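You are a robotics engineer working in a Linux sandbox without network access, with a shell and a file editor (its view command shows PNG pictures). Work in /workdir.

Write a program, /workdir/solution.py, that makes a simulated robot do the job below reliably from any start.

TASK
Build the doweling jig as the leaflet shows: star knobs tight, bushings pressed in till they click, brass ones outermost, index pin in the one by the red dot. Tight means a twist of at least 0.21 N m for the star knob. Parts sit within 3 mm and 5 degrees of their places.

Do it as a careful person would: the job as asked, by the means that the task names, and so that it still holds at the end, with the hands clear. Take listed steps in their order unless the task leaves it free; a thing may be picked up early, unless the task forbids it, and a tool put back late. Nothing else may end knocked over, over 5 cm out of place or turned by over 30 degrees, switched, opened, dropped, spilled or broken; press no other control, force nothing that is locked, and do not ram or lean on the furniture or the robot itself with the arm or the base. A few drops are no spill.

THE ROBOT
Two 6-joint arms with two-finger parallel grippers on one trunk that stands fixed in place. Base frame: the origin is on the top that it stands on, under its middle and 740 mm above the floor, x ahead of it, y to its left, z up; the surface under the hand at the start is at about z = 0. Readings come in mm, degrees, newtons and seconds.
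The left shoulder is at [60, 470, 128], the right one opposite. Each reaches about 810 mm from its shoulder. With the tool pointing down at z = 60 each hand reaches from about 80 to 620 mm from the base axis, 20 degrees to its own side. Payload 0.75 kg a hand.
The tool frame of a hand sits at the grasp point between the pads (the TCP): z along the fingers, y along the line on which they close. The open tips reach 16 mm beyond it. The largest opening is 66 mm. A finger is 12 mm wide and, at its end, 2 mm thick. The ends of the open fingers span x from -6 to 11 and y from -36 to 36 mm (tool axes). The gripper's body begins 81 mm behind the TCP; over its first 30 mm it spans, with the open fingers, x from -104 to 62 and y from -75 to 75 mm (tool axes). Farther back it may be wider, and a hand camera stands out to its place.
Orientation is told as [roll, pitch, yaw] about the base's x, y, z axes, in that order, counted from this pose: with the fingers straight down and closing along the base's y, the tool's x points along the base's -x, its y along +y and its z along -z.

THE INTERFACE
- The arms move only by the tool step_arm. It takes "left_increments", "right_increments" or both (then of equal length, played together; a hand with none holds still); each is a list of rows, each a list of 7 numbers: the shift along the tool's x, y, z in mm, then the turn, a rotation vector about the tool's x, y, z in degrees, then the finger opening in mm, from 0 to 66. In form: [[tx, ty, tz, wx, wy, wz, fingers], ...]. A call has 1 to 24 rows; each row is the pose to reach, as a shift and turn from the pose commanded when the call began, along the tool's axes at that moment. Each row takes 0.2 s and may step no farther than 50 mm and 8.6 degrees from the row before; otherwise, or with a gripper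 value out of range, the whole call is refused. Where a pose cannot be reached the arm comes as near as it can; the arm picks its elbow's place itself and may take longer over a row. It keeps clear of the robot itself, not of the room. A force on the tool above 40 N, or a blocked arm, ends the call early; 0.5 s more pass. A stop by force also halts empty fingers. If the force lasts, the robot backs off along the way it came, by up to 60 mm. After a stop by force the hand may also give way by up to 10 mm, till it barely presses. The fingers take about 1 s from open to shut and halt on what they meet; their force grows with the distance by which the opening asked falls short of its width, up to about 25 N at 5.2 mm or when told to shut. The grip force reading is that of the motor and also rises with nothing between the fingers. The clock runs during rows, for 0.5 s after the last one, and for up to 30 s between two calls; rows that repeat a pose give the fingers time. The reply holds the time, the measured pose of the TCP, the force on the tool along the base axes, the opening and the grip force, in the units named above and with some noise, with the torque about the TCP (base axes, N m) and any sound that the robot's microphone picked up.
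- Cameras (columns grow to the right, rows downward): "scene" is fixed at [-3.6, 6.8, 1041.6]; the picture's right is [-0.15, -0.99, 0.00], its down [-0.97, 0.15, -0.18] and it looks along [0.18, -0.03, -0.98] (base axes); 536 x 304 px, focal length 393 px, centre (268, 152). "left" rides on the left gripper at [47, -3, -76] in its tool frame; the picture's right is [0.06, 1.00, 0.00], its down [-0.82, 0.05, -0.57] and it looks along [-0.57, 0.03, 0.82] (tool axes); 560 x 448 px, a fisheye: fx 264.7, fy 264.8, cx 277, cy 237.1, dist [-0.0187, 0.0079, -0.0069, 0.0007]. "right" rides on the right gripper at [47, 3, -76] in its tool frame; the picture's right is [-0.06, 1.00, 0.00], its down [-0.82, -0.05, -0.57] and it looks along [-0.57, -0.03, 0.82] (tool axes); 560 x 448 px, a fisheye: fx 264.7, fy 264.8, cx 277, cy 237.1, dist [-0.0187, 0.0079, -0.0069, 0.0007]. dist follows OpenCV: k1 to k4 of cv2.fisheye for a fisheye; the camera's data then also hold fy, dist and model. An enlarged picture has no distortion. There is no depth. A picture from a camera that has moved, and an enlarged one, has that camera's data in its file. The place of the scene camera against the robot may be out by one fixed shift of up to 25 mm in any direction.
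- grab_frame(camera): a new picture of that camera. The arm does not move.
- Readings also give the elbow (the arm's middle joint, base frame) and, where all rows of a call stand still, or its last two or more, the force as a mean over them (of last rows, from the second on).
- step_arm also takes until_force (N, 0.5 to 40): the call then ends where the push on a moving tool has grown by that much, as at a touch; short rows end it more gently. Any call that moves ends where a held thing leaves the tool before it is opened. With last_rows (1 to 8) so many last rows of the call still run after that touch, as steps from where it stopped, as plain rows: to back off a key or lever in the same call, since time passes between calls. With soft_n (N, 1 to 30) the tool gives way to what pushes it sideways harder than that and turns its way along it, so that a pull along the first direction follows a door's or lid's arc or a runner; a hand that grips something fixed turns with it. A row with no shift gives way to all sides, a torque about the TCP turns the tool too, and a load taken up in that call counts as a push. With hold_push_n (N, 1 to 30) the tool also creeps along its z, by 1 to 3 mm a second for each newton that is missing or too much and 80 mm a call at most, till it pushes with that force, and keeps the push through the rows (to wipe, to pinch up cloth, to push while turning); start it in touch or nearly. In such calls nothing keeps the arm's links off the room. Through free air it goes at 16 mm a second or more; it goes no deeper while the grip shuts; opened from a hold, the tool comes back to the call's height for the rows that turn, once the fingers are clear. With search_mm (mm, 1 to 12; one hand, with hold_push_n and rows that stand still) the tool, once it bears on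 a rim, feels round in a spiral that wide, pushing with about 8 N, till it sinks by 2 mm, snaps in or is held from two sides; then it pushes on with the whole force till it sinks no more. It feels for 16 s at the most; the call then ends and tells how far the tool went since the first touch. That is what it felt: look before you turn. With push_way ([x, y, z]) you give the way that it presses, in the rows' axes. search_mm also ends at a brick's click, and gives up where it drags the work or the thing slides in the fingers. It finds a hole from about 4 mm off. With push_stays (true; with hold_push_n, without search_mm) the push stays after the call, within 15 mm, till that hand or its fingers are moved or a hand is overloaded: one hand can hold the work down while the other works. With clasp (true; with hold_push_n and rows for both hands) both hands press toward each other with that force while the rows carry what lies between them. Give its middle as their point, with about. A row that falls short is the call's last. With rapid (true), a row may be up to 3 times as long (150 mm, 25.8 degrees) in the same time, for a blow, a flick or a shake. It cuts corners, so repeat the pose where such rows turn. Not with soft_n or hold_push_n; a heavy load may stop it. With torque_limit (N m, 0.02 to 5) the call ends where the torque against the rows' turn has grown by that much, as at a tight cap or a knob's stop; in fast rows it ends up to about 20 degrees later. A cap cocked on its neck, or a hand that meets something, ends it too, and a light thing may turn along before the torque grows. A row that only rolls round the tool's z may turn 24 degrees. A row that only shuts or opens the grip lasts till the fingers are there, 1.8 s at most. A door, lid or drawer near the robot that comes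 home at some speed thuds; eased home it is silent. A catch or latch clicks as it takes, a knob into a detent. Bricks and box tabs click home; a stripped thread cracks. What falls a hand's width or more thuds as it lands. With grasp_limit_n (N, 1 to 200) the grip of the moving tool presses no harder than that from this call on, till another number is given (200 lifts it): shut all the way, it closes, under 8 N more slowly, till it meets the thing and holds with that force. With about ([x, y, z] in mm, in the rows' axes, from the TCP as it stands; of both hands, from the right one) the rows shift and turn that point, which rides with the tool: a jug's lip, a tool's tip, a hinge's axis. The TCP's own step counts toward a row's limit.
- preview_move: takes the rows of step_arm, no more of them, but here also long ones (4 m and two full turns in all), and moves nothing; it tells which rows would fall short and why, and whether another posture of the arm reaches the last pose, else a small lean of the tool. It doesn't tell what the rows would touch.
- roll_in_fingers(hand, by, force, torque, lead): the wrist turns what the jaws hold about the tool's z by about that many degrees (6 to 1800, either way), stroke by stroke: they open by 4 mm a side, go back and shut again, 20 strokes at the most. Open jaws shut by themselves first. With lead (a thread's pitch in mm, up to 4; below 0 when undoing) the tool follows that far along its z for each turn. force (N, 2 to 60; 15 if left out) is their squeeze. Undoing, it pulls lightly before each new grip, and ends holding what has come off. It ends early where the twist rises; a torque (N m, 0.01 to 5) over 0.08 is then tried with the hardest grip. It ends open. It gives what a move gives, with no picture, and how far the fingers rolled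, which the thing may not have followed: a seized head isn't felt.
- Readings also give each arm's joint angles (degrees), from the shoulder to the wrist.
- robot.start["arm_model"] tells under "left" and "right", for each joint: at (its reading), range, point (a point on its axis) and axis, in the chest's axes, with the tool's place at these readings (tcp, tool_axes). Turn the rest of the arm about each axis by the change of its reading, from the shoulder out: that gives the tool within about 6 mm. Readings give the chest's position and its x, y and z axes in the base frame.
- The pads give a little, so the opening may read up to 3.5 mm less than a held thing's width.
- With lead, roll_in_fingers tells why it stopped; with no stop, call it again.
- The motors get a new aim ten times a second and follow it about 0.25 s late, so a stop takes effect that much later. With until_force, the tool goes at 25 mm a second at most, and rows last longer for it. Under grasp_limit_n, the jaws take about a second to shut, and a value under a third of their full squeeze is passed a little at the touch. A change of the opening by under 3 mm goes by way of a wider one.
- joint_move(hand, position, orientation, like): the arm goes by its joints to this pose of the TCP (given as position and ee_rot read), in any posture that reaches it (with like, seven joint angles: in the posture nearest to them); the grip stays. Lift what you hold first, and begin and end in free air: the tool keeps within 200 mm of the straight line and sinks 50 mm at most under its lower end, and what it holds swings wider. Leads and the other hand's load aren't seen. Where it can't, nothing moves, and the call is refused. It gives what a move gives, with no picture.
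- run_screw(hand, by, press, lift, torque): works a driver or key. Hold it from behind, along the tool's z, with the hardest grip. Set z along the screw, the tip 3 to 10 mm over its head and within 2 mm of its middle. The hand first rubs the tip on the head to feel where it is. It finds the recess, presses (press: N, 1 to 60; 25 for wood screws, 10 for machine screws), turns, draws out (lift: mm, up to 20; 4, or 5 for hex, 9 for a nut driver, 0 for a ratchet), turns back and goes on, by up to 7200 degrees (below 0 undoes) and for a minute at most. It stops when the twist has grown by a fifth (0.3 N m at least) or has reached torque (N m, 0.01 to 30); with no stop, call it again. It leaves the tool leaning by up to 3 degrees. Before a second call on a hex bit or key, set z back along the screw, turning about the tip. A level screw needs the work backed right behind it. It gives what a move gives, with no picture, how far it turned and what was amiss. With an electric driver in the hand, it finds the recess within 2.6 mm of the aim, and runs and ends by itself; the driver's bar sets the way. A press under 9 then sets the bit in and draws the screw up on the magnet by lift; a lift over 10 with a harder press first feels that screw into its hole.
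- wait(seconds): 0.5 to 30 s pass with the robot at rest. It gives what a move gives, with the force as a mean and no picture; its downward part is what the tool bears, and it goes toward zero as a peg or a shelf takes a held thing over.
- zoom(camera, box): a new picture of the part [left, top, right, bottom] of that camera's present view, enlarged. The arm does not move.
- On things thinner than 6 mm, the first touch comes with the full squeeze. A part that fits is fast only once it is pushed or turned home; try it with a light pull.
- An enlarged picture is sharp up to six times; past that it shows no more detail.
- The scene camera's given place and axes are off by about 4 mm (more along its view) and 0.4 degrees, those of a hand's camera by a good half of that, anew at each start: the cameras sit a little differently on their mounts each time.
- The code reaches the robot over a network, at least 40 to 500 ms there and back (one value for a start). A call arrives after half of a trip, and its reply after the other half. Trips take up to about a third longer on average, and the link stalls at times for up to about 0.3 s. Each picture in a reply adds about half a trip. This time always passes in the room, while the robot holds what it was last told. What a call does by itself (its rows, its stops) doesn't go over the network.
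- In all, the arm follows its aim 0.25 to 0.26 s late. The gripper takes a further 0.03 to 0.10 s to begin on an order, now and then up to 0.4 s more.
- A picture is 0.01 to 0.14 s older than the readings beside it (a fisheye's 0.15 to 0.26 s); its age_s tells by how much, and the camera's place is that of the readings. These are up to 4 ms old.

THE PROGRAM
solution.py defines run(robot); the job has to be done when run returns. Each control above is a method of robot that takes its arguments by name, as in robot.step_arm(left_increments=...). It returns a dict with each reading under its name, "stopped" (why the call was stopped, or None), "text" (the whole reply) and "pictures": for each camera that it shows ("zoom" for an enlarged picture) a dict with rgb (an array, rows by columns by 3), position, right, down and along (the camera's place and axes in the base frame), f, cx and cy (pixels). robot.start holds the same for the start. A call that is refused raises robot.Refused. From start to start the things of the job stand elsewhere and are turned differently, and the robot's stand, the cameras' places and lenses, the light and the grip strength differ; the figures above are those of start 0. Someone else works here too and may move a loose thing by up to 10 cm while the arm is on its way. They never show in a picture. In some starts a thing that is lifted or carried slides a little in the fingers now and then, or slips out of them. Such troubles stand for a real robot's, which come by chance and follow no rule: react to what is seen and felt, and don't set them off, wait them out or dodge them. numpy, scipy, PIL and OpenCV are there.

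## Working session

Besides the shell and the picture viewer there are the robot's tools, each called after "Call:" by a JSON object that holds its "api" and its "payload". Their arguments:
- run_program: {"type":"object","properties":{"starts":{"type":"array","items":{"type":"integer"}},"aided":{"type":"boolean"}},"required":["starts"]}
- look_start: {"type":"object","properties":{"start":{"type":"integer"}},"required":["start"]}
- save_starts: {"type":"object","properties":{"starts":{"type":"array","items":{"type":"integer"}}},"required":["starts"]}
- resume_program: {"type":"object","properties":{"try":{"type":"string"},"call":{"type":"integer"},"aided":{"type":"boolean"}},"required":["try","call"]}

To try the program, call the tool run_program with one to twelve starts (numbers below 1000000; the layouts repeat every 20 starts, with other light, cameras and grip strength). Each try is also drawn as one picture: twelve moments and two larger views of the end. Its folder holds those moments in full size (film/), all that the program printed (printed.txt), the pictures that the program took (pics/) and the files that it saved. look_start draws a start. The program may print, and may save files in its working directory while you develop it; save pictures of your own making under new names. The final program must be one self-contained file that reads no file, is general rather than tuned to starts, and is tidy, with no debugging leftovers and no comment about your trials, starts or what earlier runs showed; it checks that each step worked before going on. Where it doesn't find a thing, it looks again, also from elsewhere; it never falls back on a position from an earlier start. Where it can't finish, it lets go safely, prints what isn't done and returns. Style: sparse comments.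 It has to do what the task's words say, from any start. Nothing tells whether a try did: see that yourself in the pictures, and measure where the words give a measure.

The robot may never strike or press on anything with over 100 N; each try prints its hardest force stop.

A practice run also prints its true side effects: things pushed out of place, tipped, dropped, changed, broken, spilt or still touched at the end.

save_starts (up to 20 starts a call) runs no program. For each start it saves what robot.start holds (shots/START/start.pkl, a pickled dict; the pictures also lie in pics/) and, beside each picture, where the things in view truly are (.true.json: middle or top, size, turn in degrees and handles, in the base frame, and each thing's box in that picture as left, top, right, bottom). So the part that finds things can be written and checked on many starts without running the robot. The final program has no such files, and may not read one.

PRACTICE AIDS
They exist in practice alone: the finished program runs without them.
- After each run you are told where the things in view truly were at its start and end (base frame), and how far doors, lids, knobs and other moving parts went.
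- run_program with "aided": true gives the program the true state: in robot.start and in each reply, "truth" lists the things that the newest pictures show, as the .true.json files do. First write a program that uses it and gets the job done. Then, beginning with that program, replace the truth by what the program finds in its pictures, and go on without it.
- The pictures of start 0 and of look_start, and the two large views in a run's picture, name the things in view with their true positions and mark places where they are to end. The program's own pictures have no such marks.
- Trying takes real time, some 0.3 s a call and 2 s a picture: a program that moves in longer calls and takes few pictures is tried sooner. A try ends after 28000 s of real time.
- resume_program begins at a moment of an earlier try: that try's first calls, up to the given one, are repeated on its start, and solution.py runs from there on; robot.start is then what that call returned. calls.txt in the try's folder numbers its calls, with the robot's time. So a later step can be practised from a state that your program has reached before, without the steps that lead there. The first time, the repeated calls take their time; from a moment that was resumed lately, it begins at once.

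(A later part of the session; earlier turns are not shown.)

Call:
{"api": "run_program", "payload": {"starts": [275,276,277,278,279,280,281,282,283,284,285,286]}}

```text
start 275: the program ran to its end; ended at 988 s after 435 calls; force stops 0; side effects: none; picture: runs/047_start275/film.png
truly, at the start (base frame, mm): beech jig fence middle [261.0, -92.0, 26.0], turned -173.0 degrees; drilled jig plate middle [358.0, 317.0, 11.0], turned -102.0 degrees; index pin middle [473.0, -265.0, 24.0], turned 172.0 degrees; thick washer middle [190.0, 305.0, 24.0], turned -90.0 degrees; thick washer middle [190.0, 255.0, 24.0], turned -90.0 degrees; brass drill bushing middle [296.0, -185.0, 35.0], turned -90.0 degrees; steel drill bushing middle [244.0, -185.0, 35.0], turned -90.0 degrees; steel drill bushing middle [244.0, -335.0, 35.0], turned -90.0 degrees; steel drill bushing middle [296.0, -235.0, 35.0], turned -90.0 degrees; steel drill bushing middle [244.0, -285.0, 35.0], turned -90.0 degrees; brass drill bushing middle [244.0, -235.0, 35.0], turned -90.0 degrees; star knob middle [-8.0, -112.0, 12.0], turned -62.0 degrees; star knob middle [148.0, -269.0, 12.0], turned -78.0 degrees; bushing block middle [270.0, -260.0, 18.0], turned -90.0 degrees; small primed panel middle [339.0, 750.0, 78.0], turned -90.0 degrees; small primed panel middle [270.0, 750.0, 78.0], turned -90.0 degrees
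truly, at the end (base frame, mm): beech jig fence middle [213.0, -48.0, 26.0], turned -160.0 degrees; drilled jig plate middle [217.0, -59.0, 36.0], turned 20.0 degrees; index pin middle [148.0, -102.0, 44.0], turned -62.0 degrees; thick washer middle [112.0, -85.0, 44.0], turned -127.0 degrees; thick washer middle [315.0, -11.0, 44.0], turned -91.0 degrees; brass drill bushing middle [148.0, -102.0, 41.0], turned -115.0 degrees; steel drill bushing middle [238.0, -69.0, 41.0], turned -94.0 degrees; steel drill bushing middle [208.0, -80.0, 41.0], turned -45.0 degrees; steel drill bushing middle [178.0, -91.0, 41.0], turned -55.0 degrees; steel drill bushing middle [268.0, -58.0, 41.0], turned -70.0 degrees; brass drill bushing middle [298.0, -47.0, 41.0], turned -69.0 degrees; star knob middle [315.0, -11.0, 58.0], turned 150.0 degrees; star knob middle [112.0, -85.0, 58.0], turned 100.0 degrees; bushing block middle [270.0, -259.0, 18.0], turned -90.0 degrees; small primed panel middle [339.0, 750.0, 78.0], turned -90.0 degrees; small primed panel middle [270.0, 750.0, 78.0], turned -90.0 degrees
The jig is built.

start 276: the program ran to its end; ended at 863 s after 417 calls; force stops 1, the hardest at 40 N; side effects: none; picture: runs/047_start276/film.png
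truly, at the start (base frame, mm): beech jig fence middle [278.0, 85.0, 26.0], turned 126.0 degrees; drilled jig plate middle [47.0, 191.0, 6.0], turned -92.0 degrees; index pin middle [338.0, -204.0, 29.0], turned -82.0 degrees; thick washer middle [190.0, 305.0, 24.0], turned -90.0 degrees; thick washer middle [190.0, 255.0, 24.0], turned -90.0 degrees; brass drill bushing middle [325.0, -105.0, 35.0], turned -82.0 degrees; steel drill bushing middle [273.0, -112.0, 35.0], turned -82.0 degrees; steel drill bushing middle [293.0, -261.0, 35.0], turned -82.0 degrees; steel drill bushing middle [332.0, -155.0, 35.0], turned -82.0 degrees; steel drill bushing middle [287.0, -211.0, 35.0], turned -82.0 degrees; brass drill bushing middle [280.0, -162.0, 35.0], turned -82.0 degrees; star knob middle [172.0, -85.0, 12.0], turned 114.0 degrees; star knob middle [124.0, -192.0, 12.0], turned 22.0 degrees; leaflet middle [523.0, 20.0, 133.0], turned -99.0 degrees; bushing block middle [309.0, -183.0, 18.0], turned -82.0 degrees
truly, at the end (base frame, mm): beech jig fence middle [224.0, 19.0, 26.0], turned 159.0 degrees; drilled jig plate middle [228.0, 29.0, 36.0], turned 159.0 degrees; index pin middle [309.0, 15.0, 44.0], turned -7.0 degrees; thick washer middle [325.0, -19.0, 44.0], turned -114.0 degrees; brass drill bushing middle [309.0, 15.0, 41.0], turned -66.0 degrees; steel drill bushing middle [279.0, 27.0, 41.0], turned -66.0 degrees; steel drill bushing middle [249.0, 39.0, 41.0], turned -41.0 degrees; steel drill bushing middle [189.0, 62.0, 41.0], turned -66.0 degrees; steel drill bushing middle [219.0, 50.0, 41.0], turned -66.0 degrees; brass drill bushing middle [160.0, 73.0, 41.0], turned -64.0 degrees; star knob middle [123.0, 58.0, 58.0], turned -97.0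 degrees; star knob middle [325.0, -20.0, 58.0], turned -91.0 degrees; bushing block middle [308.0, -184.0, 18.0], turned -82.0 degrees; small primed panel middle [339.0, 750.0, 78.0], turned -90.0 degrees; small primed panel middle [270.0, 750.0, 78.0], turned -90.0 degrees
The jig is built.

start 277: the program ran to its end; ended at 849 s after 434 calls; force stops 0; side effects: none; picture: runs/047_start277/film.png
truly, at the start (base frame, mm): beech jig fence middle [292.0, -57.0, 26.0], turned 95.0 degrees; drilled jig plate middle [189.0, 336.0, 14.0], turned -10.0 degrees; index pin middle [380.0, -347.0, 24.0], turned -96.0 degrees; thick washer middle [190.0, 255.0, 24.0], turned -90.0 degrees; thick washer middle [190.0, 205.0, 24.0], turned -90.0 degrees; brass drill bushing middle [268.0, -249.0, 35.0], turned -83.0 degrees; steel drill bushing middle [217.0, -255.0, 35.0], turned -83.0 degrees; steel drill bushing middle [234.0, -404.0, 35.0], turned -83.0 degrees; steel drill bushing middle [274.0, -299.0, 35.0], turned -83.0 degrees; steel drill bushing middle [228.0, -355.0, 35.0], turned -83.0 degrees; brass drill bushing middle [222.0, -305.0, 35.0], turned -83.0 degrees; star knob middle [190.0, -63.0, 12.0], turned -126.0 degrees; star knob middle [86.0, -274.0, 12.0], turned 118.0 degrees; small primed panel middle [339.0, 700.0, 78.0], turned -90.0 degrees; small primed panel middle [270.0, 700.0, 78.0], turned -90.0 degrees; leaflet middle [568.0, 770.0, 133.0], turned -90.0 degrees
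truly, at the end (base frame, mm): beech jig fence middle [247.0, 35.0, 26.0], turned -22.0 degrees; drilled jig plate middle [244.0, 25.0, 36.0], turned -22.0 degrees; index pin middle [163.0, 40.0, 44.0], turned -21.0 degrees; thick washer middle [147.0, 76.0, 44.0], turned -103.0 degrees; thick washer middle [347.0, -6.0, 44.0], turned -88.0 degrees; brass drill bushing middle [163.0, 40.0, 41.0], turned -52.0 degrees; steel drill bushing middle [223.0, 16.0, 41.0], turned -67.0 degrees; steel drill bushing middle [282.0, -8.0, 41.0], turned -46.0 degrees; steel drill bushing middle [193.0, 28.0, 41.0], turned -32.0 degrees; steel drill bushing middle [252.0, 4.0, 41.0], turned -46.0 degrees; brass drill bushing middle [311.0, -20.0, 41.0], turned -82.0 degrees; star knob middle [147.0, 75.0, 58.0], turned 115.0 degrees; star knob middle [347.0, -6.0, 58.0], turned -31.0 degrees; bushing block middle [251.0, -327.0, 18.0], turned -83.0 degrees; small primed panel middle [339.0, 700.0, 78.0], turned -90.0 degrees; small primed panel middle [270.0, 700.0, 78.0], turned -90.0 degrees
Trying again: the plate has slid in the fingers.
Trying again: the jig has shifted under the hand.
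The jig is built.

start 278: the program ran to its end; ended at 828 s after 328 calls; force stops 0; side effects: none; picture: runs/047_start278/film.png
truly, at the start (base frame, mm): beech jig fence middle [259.0, -19.0, 26.0], turned -117.0 degrees; drilled jig plate middle [274.0, 311.0, 15.0], turned -73.0 degrees; index pin middle [322.0, -179.0, 24.0], turned 81.0 degrees; brass drill bushing middle [238.0, -197.0, 35.0], turned -90.0 degrees; steel drill bushing middle [186.0, -197.0, 35.0], turned -90.0 degrees; steel drill bushing middle [185.0, -347.0, 35.0], turned -90.0 degrees; steel drill bushing middle [238.0, -247.0, 35.0], turned -90.0 degrees; steel drill bushing middle [186.0, -297.0, 35.0], turned -90.0 degrees; brass drill bushing middle [186.0, -247.0, 35.0], turned -90.0 degrees; star knob middle [4.0, -187.0, 12.0], turned -19.0 degrees; star knob middle [105.0, -336.0, 12.0], turned -82.0 degrees; small primed panel middle [290.0, 750.0, 78.0], turned -90.0 degrees; bushing block middle [212.0, -272.0, 18.0], turned -90.0 degrees; small primed panel middle [220.0, 750.0, 78.0], turned -90.0 degrees; leaflet middle [519.0, 820.0, 133.0], turned -90.0 degrees
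truly, at the end (base frame, mm): beech jig fence middle [259.0, -19.0, 26.0], turned -117.0 degrees; drilled jig plate middle [274.0, 311.0, 15.0], turned -73.0 degrees; index pin middle [322.0, -179.0, 24.0], turned 81.0 degrees; thick washer middle [140.0, 305.0, 24.0], turned -90.0 degrees; thick washer middle [140.0, 255.0, 24.0], turned -90.0 degrees; brass drill bushing middle [238.0, -197.0, 35.0], turned -90.0 degrees; steel drill bushing middle [186.0, -197.0, 35.0], turned -90.0 degrees; steel drill bushing middle [185.0, -347.0, 35.0], turned -90.0 degrees; steel drill bushing middle [238.0, -247.0, 35.0], turned -90.0 degrees; steel drill bushing middle [186.0, -297.0, 35.0], turned -90.0 degrees; brass drill bushing middle [186.0, -247.0, 35.0], turned -90.0 degrees; star knob middle [4.0, -187.0, 12.0], turned -19.0 degrees; star knob middle [105.0, -336.0, 12.0], turned -82.0 degrees; bushing block middle [212.0, -272.0, 18.0], turned -90.0 degrees; small primed panel middle [290.0, 750.0, 78.0], turned -90.0 degrees; small primed panel middle [220.0, 750.0, 78.0], turned -90.0 degrees
Trying again: the bushing block is not where it was.
Trying again: the bushing block is not where it was.
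Trying again: the bushing block is not where it was.
Trying again: the bushing block is not where it was.
Trying again: the bushing block is not where it was.
Trying again: the bushing block is not where it was.
Trying again: the washer stand is nowhere to be seen.
Trying again: the bushing block is not where it was.
Trying again: the bushing block is not where it was.
Stopped: the bushing block is not where it was. Not done: looking round, fence, plate, washer, washer, star knob, star knob, steel bushing, steel bushing, steel bushing, steel bushing, brass bushing, brass bushing, index pin.

start 279: the program ran to its end; ended at 801 s after 386 calls; force stops 0; side effects: none; picture: runs/047_start279/film.png
truly, at the start (base frame, mm): beech jig fence middle [410.0, 108.0, 26.0], turned -90.0 degrees; drilled jig plate middle [324.0, 325.0, 16.0], turned -90.0 degrees; index pin middle [381.0, -352.0, 24.0], turned -96.0 degrees; thick washer middle [240.0, 305.0, 24.0], turned -90.0 degrees; thick washer middle [240.0, 255.0, 24.0], turned -90.0 degrees; brass drill bushing middle [326.0, -231.0, 35.0], turned -90.0 degrees; steel drill bushing middle [274.0, -231.0, 35.0], turned -90.0 degrees; steel drill bushing middle [274.0, -381.0, 35.0], turned -90.0 degrees; steel drill bushing middle [326.0, -281.0, 35.0], turned -90.0 degrees; steel drill bushing middle [274.0, -331.0, 35.0], turned -90.0 degrees; brass drill bushing middle [274.0, -281.0, 35.0], turned -90.0 degrees; star knob middle [184.0, -64.0, 12.0], turned -102.0 degrees; star knob middle [142.0, -232.0, 12.0], turned -137.0 degrees; leaflet middle [589.0, 129.0, 133.0], turned -82.0 degrees; bushing block middle [300.0, -306.0, 18.0], turned -90.0 degrees
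truly, at the end (base frame, mm): beech jig fence middle [240.0, 27.0, 26.0], turned -21.0 degrees; drilled jig plate middle [235.0, 16.0, 36.0], turned -21.0 degrees; index pin middle [155.0, 29.0, 44.0], turned -23.0 degrees; thick washer middle [138.0, 65.0, 44.0], turned -123.0 degrees; thick washer middle [340.0, -11.0, 44.0], turned -111.0 degrees; brass drill bushing middle [155.0, 29.0, 41.0], turned -51.0 degrees; steel drill bushing middle [245.0, -5.0, 41.0], turned -66.0 degrees; steel drill bushing middle [275.0, -16.0, 41.0], turned -39.0 degrees; steel drill bushing middle [185.0, 18.0, 41.0], turned -49.0 degrees; steel drill bushing middle [215.0, 7.0, 41.0], turned -48.0 degrees; brass drill bushing middle [305.0, -27.0, 41.0], turned -81.0 degrees; star knob middle [139.0, 65.0, 58.0], turned 173.0 degrees; star knob middle [341.0, -11.0, 58.0], turned 88.0 degrees; bushing block middle [300.0, -306.0, 18.0], turned -90.0 degrees; leaflet middle [589.0, 129.0, 133.0], turned -82.0 degrees
The jig is built.

start 280: the program ran to its end; ended at 847 s after 420 calls; force stops 0; side effects: none; picture: runs/047_start280/film.png
truly, at the start (base frame, mm): beech jig fence middle [263.0, 62.0, 26.0], turned -167.0 degrees; drilled jig plate middle [339.0, 330.0, 14.0], turned 75.0 degrees; index pin middle [330.0, -181.0, 24.0], turned 144.0 degrees; thick washer middle [190.0, 255.0, 24.0], turned -90.0 degrees; thick washer middle [190.0, 205.0, 24.0], turned -90.0 degrees; brass drill bushing middle [239.0, -205.0, 35.0], turned -89.0 degrees; steel drill bushing middle [187.0, -205.0, 35.0], turned -89.0 degrees; steel drill bushing middle [189.0, -355.0, 35.0], turned -89.0 degrees; steel drill bushing middle [240.0, -255.0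, 35.0], turned -89.0 degrees; steel drill bushing middle [189.0, -305.0, 35.0], turned -89.0 degrees; brass drill bushing middle [188.0, -255.0, 35.0], turned -89.0 degrees; star knob middle [91.0, -52.0, 12.0], turned 47.0 degrees; star knob middle [7.0, -277.0, 12.0], turned -88.0 degrees; bushing block middle [214.0, -280.0, 18.0], turned -89.0 degrees; small primed panel middle [339.0, 700.0, 78.0], turned -90.0 degrees; small primed panel middle [270.0, 700.0, 78.0], turned -90.0 degrees
truly, at the end (base frame, mm): beech jig fence middle [233.0, -64.0, 26.0], turned 18.0 degrees; drilled jig plate middle [237.0, -74.0, 36.0], turned 18.0 degrees; index pin middle [166.0, -115.0, 44.0], turned -137.0 degrees; thick washer middle [131.0, -98.0, 44.0], turned -108.0 degrees; thick washer middle [336.0, -30.0, 44.0], turned -3.0 degrees; brass drill bushing middle [167.0, -115.0, 41.0], turned -137.0 degrees; steel drill bushing middle [258.0, -85.0, 41.0], turned -95.0 degrees; steel drill bushing middle [197.0, -105.0, 41.0], turned -72.0 degrees; steel drill bushing middle [288.0, -75.0, 41.0], turned -48.0 degrees; steel drill bushing middle [227.0, -95.0, 41.0], turned -71.0 degrees; brass drill bushing middle [318.0, -65.0, 41.0], turned -95.0 degrees; star knob middle [131.0, -98.0, 58.0], turned 48.0 degrees; star knob middle [336.0, -30.0, 58.0], turned 85.0 degrees; bushing block middle [214.0, -279.0, 18.0], turned -89.0 degrees; small primed panel middle [339.0, 700.0, 78.0], turned -90.0 degrees; small primed panel middle [270.0, 700.0, 78.0], turned -90.0 degrees
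Trying again: the star knob has slid in the fingers.
The jig is built.

start 281: the program ran to its end; ended at 900 s after 459 calls; force stops 0; side effects: none; picture: runs/047_start281/film.png
truly, at the start (base frame, mm): beech jig fence middle [224.0, 8.0, 26.0], turned -134.0 degrees; drilled jig plate middle [245.0, 460.0, 13.0], turned -87.0 degrees; index pin middle [348.0, -311.0, 29.0], turned -109.0 degrees; thick washer middle [140.0, 305.0, 24.0], turned -90.0 degrees; thick washer middle [140.0, 255.0, 24.0], turned -90.0 degrees; brass drill bushing middle [381.0, -217.0, 35.0], turned -109.0 degrees; steel drill bushing middle [332.0, -200.0, 35.0], turned -109.0 degrees; steel drill bushing middle [282.0, -341.0, 35.0], turned -109.0 degrees; steel drill bushing middle [365.0, -264.0, 35.0], turned -109.0 degrees; steel drill bushing middle [299.0, -294.0, 35.0], turned -109.0 degrees; brass drill bushing middle [316.0, -247.0, 35.0], turned -109.0 degrees; star knob middle [194.0, -163.0, 12.0], turned -126.0 degrees; star knob middle [57.0, -155.0, 12.0], turned -31.0 degrees; leaflet middle [488.0, 97.0, 133.0], turned -97.0 degrees; bushing block middle [332.0, -279.0, 18.0], turned -109.0 degrees
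truly, at the end (base frame, mm): beech jig fence middle [213.0, -67.0, 26.0], turned -161.0 degrees; drilled jig plate middle [217.0, -77.0, 36.0], turned 19.0 degrees; index pin middle [147.0, -119.0, 44.0], turned -21.0 degrees; thick washer middle [112.0, -102.0, 44.0], turned -173.0 degrees; thick washer middle [315.0, -31.0, 44.0], turned -92.0 degrees; brass drill bushing middle [147.0, -119.0, 41.0], turned -33.0 degrees; steel drill bushing middle [268.0, -77.0, 41.0], turned -93.0 degrees; steel drill bushing middle [177.0, -108.0, 41.0], turned -56.0 degrees; steel drill bushing middle [238.0, -87.0, 41.0], turned -103.0 degrees; steel drill bushing middle [207.0, -98.0, 41.0], turned -91.0 degrees; brass drill bushing middle [298.0, -66.0, 41.0], turned -95.0 degrees; star knob middle [315.0, -32.0, 58.0], turned 88.0 degrees; star knob middle [111.0, -102.0, 58.0], turned 83.0 degrees; bushing block middle [333.0, -278.0, 18.0], turned -110.0 degrees; leaflet middle [488.0, 97.0, 133.0], turned -97.0 degrees; small primed panel middle [289.0, 750.0, 78.0], turned -90.0 degrees
The jig is built.

start 282: the program ran to its end; ended at 788 s after 386 calls; force stops 0; side effects: none; picture: runs/047_start282/film.png
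truly, at the start (base frame, mm): beech jig fence middle [272.0, 52.0, 26.0], turned -90.0 degrees; drilled jig plate middle [365.0, 222.0, 14.0], turned -100.0 degrees; index pin middle [434.0, -247.0, 24.0], turned 72.0 degrees; thick washer middle [240.0, 305.0, 24.0], turned -90.0 degrees; thick washer middle [240.0, 255.0, 24.0], turned -90.0 degrees; brass drill bushing middle [302.0, -167.0, 35.0], turned -88.0 degrees; steel drill bushing middle [250.0, -169.0, 35.0], turned -88.0 degrees; steel drill bushing middle [256.0, -319.0, 35.0], turned -88.0 degrees; steel drill bushing middle [304.0, -217.0, 35.0], turned -88.0 degrees; steel drill bushing middle [254.0, -269.0, 35.0], turned -88.0 degrees; brass drill bushing middle [252.0, -219.0, 35.0], turned -88.0 degrees; star knob middle [190.0, -95.0, 12.0], turned -148.0 degrees; star knob middle [50.0, -180.0, 12.0], turned -82.0 degrees; bushing block middle [279.0, -243.0, 18.0], turned -88.0 degrees; leaflet middle [560.0, 102.0, 133.0], turned -88.0 degrees
truly, at the end (base frame, mm): beech jig fence middle [244.0, 28.0, 26.0], turned -19.0 degrees; drilled jig plate middle [241.0, 18.0, 36.0], turned -19.0 degrees; index pin middle [160.0, 28.0, 44.0], turned 114.0 degrees; thick washer middle [143.0, 63.0, 44.0], turned -124.0 degrees; thick washer middle [346.0, -7.0, 44.0], turned -13.0 degrees; brass drill bushing middle [160.0, 28.0, 41.0], turned -50.0 degrees; steel drill bushing middle [250.0, -3.0, 41.0], turned -80.0 degrees; steel drill bushing middle [190.0, 18.0, 41.0], turned -46.0 degrees; steel drill bushing middle [280.0, -14.0, 41.0], turned -65.0 degrees; steel drill bushing middle [220.0, 7.0, 41.0], turned -64.0 degrees; brass drill bushing middle [311.0, -24.0, 41.0], turned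 -79.0 degrees; star knob middle [346.0, -8.0, 58.0], turned 93.0 degrees; star knob middle [142.0, 63.0, 58.0], turned 112.0 degrees; bushing block middle [278.0, -242.0, 18.0], turned -88.0 degrees; leaflet middle [560.0, 102.0, 133.0], turned -88.0 degrees
The jig is built.

start 283: the program ran to its end; ended at 841 s after 379 calls; force stops 0; side effects: none; picture: runs/047_start283/film.png
truly, at the start (base frame, mm): beech jig fence middle [365.0, -60.0, 26.0], turned -118.0 degrees; drilled jig plate middle [215.0, 305.0, 13.0], turned 168.0 degrees; index pin middle [408.0, -249.0, 24.0], turned -15.0 degrees; thick washer middle [240.0, 205.0, 24.0], turned -90.0 degrees; thick washer middle [240.0, 155.0, 24.0], turned -90.0 degrees; brass drill bushing middle [304.0, -296.0, 35.0], turned -83.0 degrees; steel drill bushing middle [253.0, -303.0, 35.0], turned -83.0 degrees; steel drill bushing middle [272.0, -452.0, 35.0], turned -83.0 degrees; steel drill bushing middle [311.0, -346.0, 35.0], turned -83.0 degrees; steel drill bushing middle [266.0, -402.0, 35.0], turned -83.0 degrees; brass drill bushing middle [259.0, -353.0, 35.0], turned -83.0 degrees; star knob middle [197.0, -183.0, 12.0], turned -149.0 degrees; star knob middle [113.0, -275.0, 12.0], turned 84.0 degrees; small primed panel middle [389.0, 650.0, 78.0], turned -90.0 degrees; small primed panel middle [320.0, 650.0, 78.0], turned -90.0 degrees; bushing block middle [288.0, -374.0, 18.0], turned -83.0 degrees
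truly, at the end (base frame, mm): beech jig fence middle [249.0, -56.0, 26.0], turned -162.0 degrees; drilled jig plate middle [252.0, -67.0, 36.0], turned 18.0 degrees; index pin middle [181.0, -107.0, 44.0], turned 77.0 degrees; thick washer middle [146.0, -89.0, 44.0], turned 130.0 degrees; thick washer middle [352.0, -24.0, 44.0], turned -80.0 degrees; brass drill bushing middle [181.0, -107.0, 41.0], turned 13.0 degrees; steel drill bushing middle [272.0, -78.0, 41.0], turned -47.0 degrees; steel drill bushing middle [212.0, -97.0, 41.0], turned -27.0 degrees; steel drill bushing middle [303.0, -68.0, 41.0], turned -48.0 degrees; steel drill bushing middle [242.0, -87.0, 41.0], turned -46.0 degrees; brass drill bushing middle [333.0, -58.0, 41.0], turned -47.0 degrees; star knob middle [352.0, -23.0, 58.0], turned 83.0 degrees; star knob middle [146.0, -89.0, 58.0], turned -15.0 degrees; bushing block middle [289.0, -374.0, 18.0], turned -82.0 degrees; small primed panel middle [320.0, 650.0, 78.0], turned -90.0 degrees; small primed panel middle [389.0, 650.0, 78.0], turned -90.0 degrees
The jig is built.

start 284: the program ran to its end; ended at 907 s after 477 calls; force stops 0; side effects: none; picture: runs/047_start284/film.png
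truly, at the start (base frame, mm): beech jig fence middle [191.0, 17.0, 26.0], turned -112.0 degrees; drilled jig plate middle [287.0, 370.0, 13.0], turned -77.0 degrees; index pin middle [329.0, -264.0, 24.0], turned -19.0 degrees; thick washer middle [140.0, 305.0, 24.0], turned -90.0 degrees; thick washer middle [140.0, 255.0, 24.0], turned -90.0 degrees; brass drill bushing middle [240.0, -160.0, 35.0], turned -89.0 degrees; steel drill bushing middle [188.0, -160.0, 35.0], turned -89.0 degrees; steel drill bushing middle [189.0, -310.0, 35.0], turned -89.0 degrees; steel drill bushing middle [240.0, -210.0, 35.0], turned -89.0 degrees; steel drill bushing middle [189.0, -260.0, 35.0], turned -89.0 degrees; brass drill bushing middle [188.0, -210.0, 35.0], turned -89.0 degrees; star knob middle [65.0, -129.0, 12.0], turned -166.0 degrees; star knob middle [92.0, -262.0, 12.0], turned -144.0 degrees; leaflet middle [448.0, -4.0, 133.0], turned -95.0 degrees; bushing block middle [214.0, -235.0, 18.0], turned -89.0 degrees
truly, at the end (base frame, mm): beech jig fence middle [198.0, 12.0, 26.0], turned -32.0 degrees; drilled jig plate middle [192.0, 3.0, 36.0], turned -32.0 degrees; index pin middle [115.0, 30.0, 44.0], turned 123.0 degrees; thick washer middle [106.0, 69.0, 44.0], turned -115.0 degrees; thick washer middle [290.0, -44.0, 44.0], turned -97.0 degrees; brass drill bushing middle [115.0, 31.0, 41.0], turned -69.0 degrees; steel drill bushing middle [143.0, 14.0, 41.0], turned -87.0 degrees; steel drill bushing middle [197.0, -19.0, 41.0], turned -62.0 degrees; steel drill bushing middle [224.0, -36.0, 41.0], turned -82.0 degrees; steel drill bushing middle [170.0, -3.0, 41.0], turned -82.0 degrees; brass drill bushing middle [252.0, -53.0, 41.0],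 turned -117.0 degrees; star knob middle [290.0, -45.0, 58.0], turned 93.0 degrees; star knob middle [106.0, 69.0, 58.0], turned -33.0 degrees; bushing block middle [214.0, -235.0, 18.0], turned -90.0 degrees
Trying again: the plate did not go in.
The jig is built.

start 285: the program ran to its end; ended at 3312 s after 1253 calls; force stops 0; side effects: none; picture: runs/047_start285/film.png
truly, at the start (base frame, mm): beech jig fence middle [231.0, 58.0, 26.0], turned -124.0 degrees; drilled jig plate middle [230.0, 376.0, 16.0], turned 75.0 degrees; index pin middle [321.0, -201.0, 24.0], turned -150.0 degrees; thick washer middle [140.0, 305.0, 24.0], turned -90.0 degrees; thick washer middle [140.0, 255.0, 24.0], turned -90.0 degrees; brass drill bushing middle [243.0, -171.0, 35.0], turned -93.0 degrees; steel drill bushing middle [191.0, -169.0, 35.0], turned -93.0 degrees; steel drill bushing middle [183.0, -318.0, 35.0], turned -93.0 degrees; steel drill bushing middle [240.0, -221.0, 35.0], turned -93.0 degrees; steel drill bushing middle [186.0, -269.0, 35.0], turned -93.0 degrees; brass drill bushing middle [188.0, -219.0, 35.0], turned -93.0 degrees; star knob middle [104.0, -121.0, 12.0], turned 19.0 degrees; star knob middle [3.0, -192.0, 12.0], turned 54.0 degrees; leaflet middle [457.0, 87.0, 133.0], turned -95.0 degrees; bushing block middle [213.0, -245.0, 18.0], turned -93.0 degrees
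truly, at the end (base frame, mm): beech jig fence middle [198.0, 13.0, 26.0], turned -30.0 degrees; drilled jig plate middle [193.0, 4.0, 36.0], turned -30.0 degrees; index pin middle [321.0, -201.0, 24.0], turned -150.0 degrees; thick washer middle [140.0, 305.0, 24.0], turned -90.0 degrees; thick washer middle [171.0, 155.0, 2.0], turned -100.0 degrees; brass drill bushing middle [243.0, -171.0, 35.0], turned -93.0 degrees; steel drill bushing middle [191.0, -169.0, 35.0], turned -93.0 degrees; steel drill bushing middle [183.0, -318.0, 35.0], turned -93.0 degrees; steel drill bushing middle [240.0, -221.0, 35.0], turned -93.0 degrees; steel drill bushing middle [186.0, -269.0, 35.0], turned -93.0 degrees; brass drill bushing middle [188.0, -219.0, 35.0], turned -93.0 degrees; star knob middle [104.0, -121.0, 12.0], turned 19.0 degrees; star knob middle [3.0, -192.0, 12.0], turned 54.0 degrees; bushing block middle [213.0, -245.0, 18.0], turned -93.0 degrees; small primed panel middle [289.0, 750.0, 78.0], turned -90.0 degrees; small primed panel middle [220.0, 750.0, 78.0], turned -90.0 degrees
Trying again: the left arm stopped in row 11 (left hand): the held thing left the tool; the commanded pose is now the measured one.
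Trying again: the washer is nowhere to be seen.
Trying again: the washer is nowhere to be seen.
Trying again: the washer is nowhere to be seen.
Trying again: the washer is nowhere to be seen.
Trying again: the washer is nowhere to be seen.
Trying again: the washer is nowhere to be seen.
Trying again: the washer is nowhere to be seen.
Trying again: the washer is nowhere to be seen.
Stopped: the washer is nowhere to be seen. Not done: washer, washer, star knob, star knob, steel bushing, steel bushing, steel bushing, steel bushing, brass bushing, brass bushing, index pin.

start 286: the program ran to its end; ended at 833 s after 433 calls; force stops 0; side effects: none; picture: runs/047_start286/film.png
truly, at the start (base frame, mm): beech jig fence middle [344.0, -104.0, 26.0], turned -81.0 degrees; drilled jig plate middle [206.0, 289.0, 12.0], turned -18.0 degrees; index pin middle [347.0, -276.0, 24.0], turned 69.0 degrees; thick washer middle [190.0, 155.0, 24.0], turned -90.0 degrees; thick washer middle [190.0, 105.0, 24.0], turned -90.0 degrees; brass drill bushing middle [287.0, -337.0, 35.0], turned -87.0 degrees; steel drill bushing middle [235.0, -339.0, 35.0], turned -87.0 degrees; steel drill bushing middle [243.0, -489.0, 35.0], turned -87.0 degrees; steel drill bushing middle [290.0, -387.0, 35.0], turned -87.0 degrees; steel drill bushing middle [240.0, -439.0, 35.0], turned -87.0 degrees; brass drill bushing middle [238.0, -389.0, 35.0], turned -87.0 degrees; star knob middle [48.0, -179.0, 12.0], turned 96.0 degrees; star knob middle [101.0, -347.0, 12.0], turned 28.0 degrees; small primed panel middle [340.0, 600.0, 78.0], turned -90.0 degrees; bushing block middle [265.0, -413.0, 18.0], turned -87.0 degrees; small primed panel middle [270.0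, 600.0, 78.0], turned -90.0 degrees
truly, at the end (base frame, mm): beech jig fence middle [215.0, -34.0, 26.0], turned -161.0 degrees; drilled jig plate middle [218.0, -44.0, 36.0], turned 19.0 degrees; index pin middle [148.0, -86.0, 44.0], turned 180.0 degrees; thick washer middle [113.0, -69.0, 44.0], turned -108.0 degrees; thick washer middle [317.0, 2.0, 44.0], turned -87.0 degrees; brass drill bushing middle [148.0, -86.0, 41.0], turned 10.0 degrees; steel drill bushing middle [238.0, -55.0, 41.0], turned -51.0 degrees; steel drill bushing middle [178.0, -76.0, 41.0], turned 10.0 degrees; steel drill bushing middle [269.0, -44.0, 41.0], turned -47.0 degrees; steel drill bushing middle [208.0, -65.0, 41.0], turned -26.0 degrees; brass drill bushing middle [299.0, -34.0, 41.0], turned -48.0 degrees; star knob middle [317.0, 2.0, 58.0], turned -146.0 degrees; star knob middle [113.0, -69.0, 58.0], turned 157.0 degrees; bushing block middle [265.0, -413.0, 18.0], turned -87.0 degrees; small primed panel middle [270.0, 600.0, 78.0], turned -90.0 degrees; small primed panel middle [340.0, 600.0, 78.0], turned -90.0 degrees
Trying again: the star knob is not where it was.
The jig is built.
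```

```bash
cd /workdir; ls; wc -l src/*.py; cmp solution.py final_b.py && echo same; ls runs | tail -15
```

```text
al.py
an_aim.py
batch.py
build.py
calib1.py
cq.py
cqr.py
data.py
det1.py
det2.py
det3.py
dev.py
devtail.py
dims.py
dot1.py
e1.py
e10.py
e11.py
e12.py
e13.py
e14.py
e15.py
e16.py
e17.py
e18.py
e2.py
e3.py
e4.py
e5.py
e6.py
e7.py
e8.py
e9.py
ed.py
ev.py
exp1.py
exp2.py
exp3.py
exp4.py
exp5.py
exp6.py
exp7.py
exphelp.py
final_a.py
final_b.py
fing.py
fitdev.py
geo.py
jl.py
kin.py
kz.py
kz2.py
kz3.py
lag.py
lag2.py
lag3.py
lag4.py
lags.pkl
lint.py
mosaic.py
off.py
pics
pnp.pkl
pnp_all.py
replay.py
runs
shots
slides.py
solution.py
sp.pkl
sp1.py
sp2.py
src
src_018
src_021
src_024
src_029
src_030
src_033
src_037
src_040
src_042
src_046
src_v1
st.py
start0
stops.py
t1.py
t2.py
t3.py
tile.py
tq.py
tq2.py
view
wide.pkl
wide.py
wl.py
x_aim.py
x_drop.py
x_miss.py
x_reach.py
x_slip.py
x_yaw.py
   105 src/a_geom.py
   287 src/b_shapes.py
   184 src/c_view.py
   139 src/d_belief.py
   287 src/e_arm.py
   105 src/f_cell.py
   101 src/g_search.py
   114 src/h_move.py
   289 src/i_find.py
   605 src/j_job.py
  2216 total
same
044_start264
045_start258
046_start258
047_start275
047_start276
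047_start277
047_start278
047_start279
047_start280
047_start281
047_start282
047_start283
047_start284
047_start285
047_start286
```

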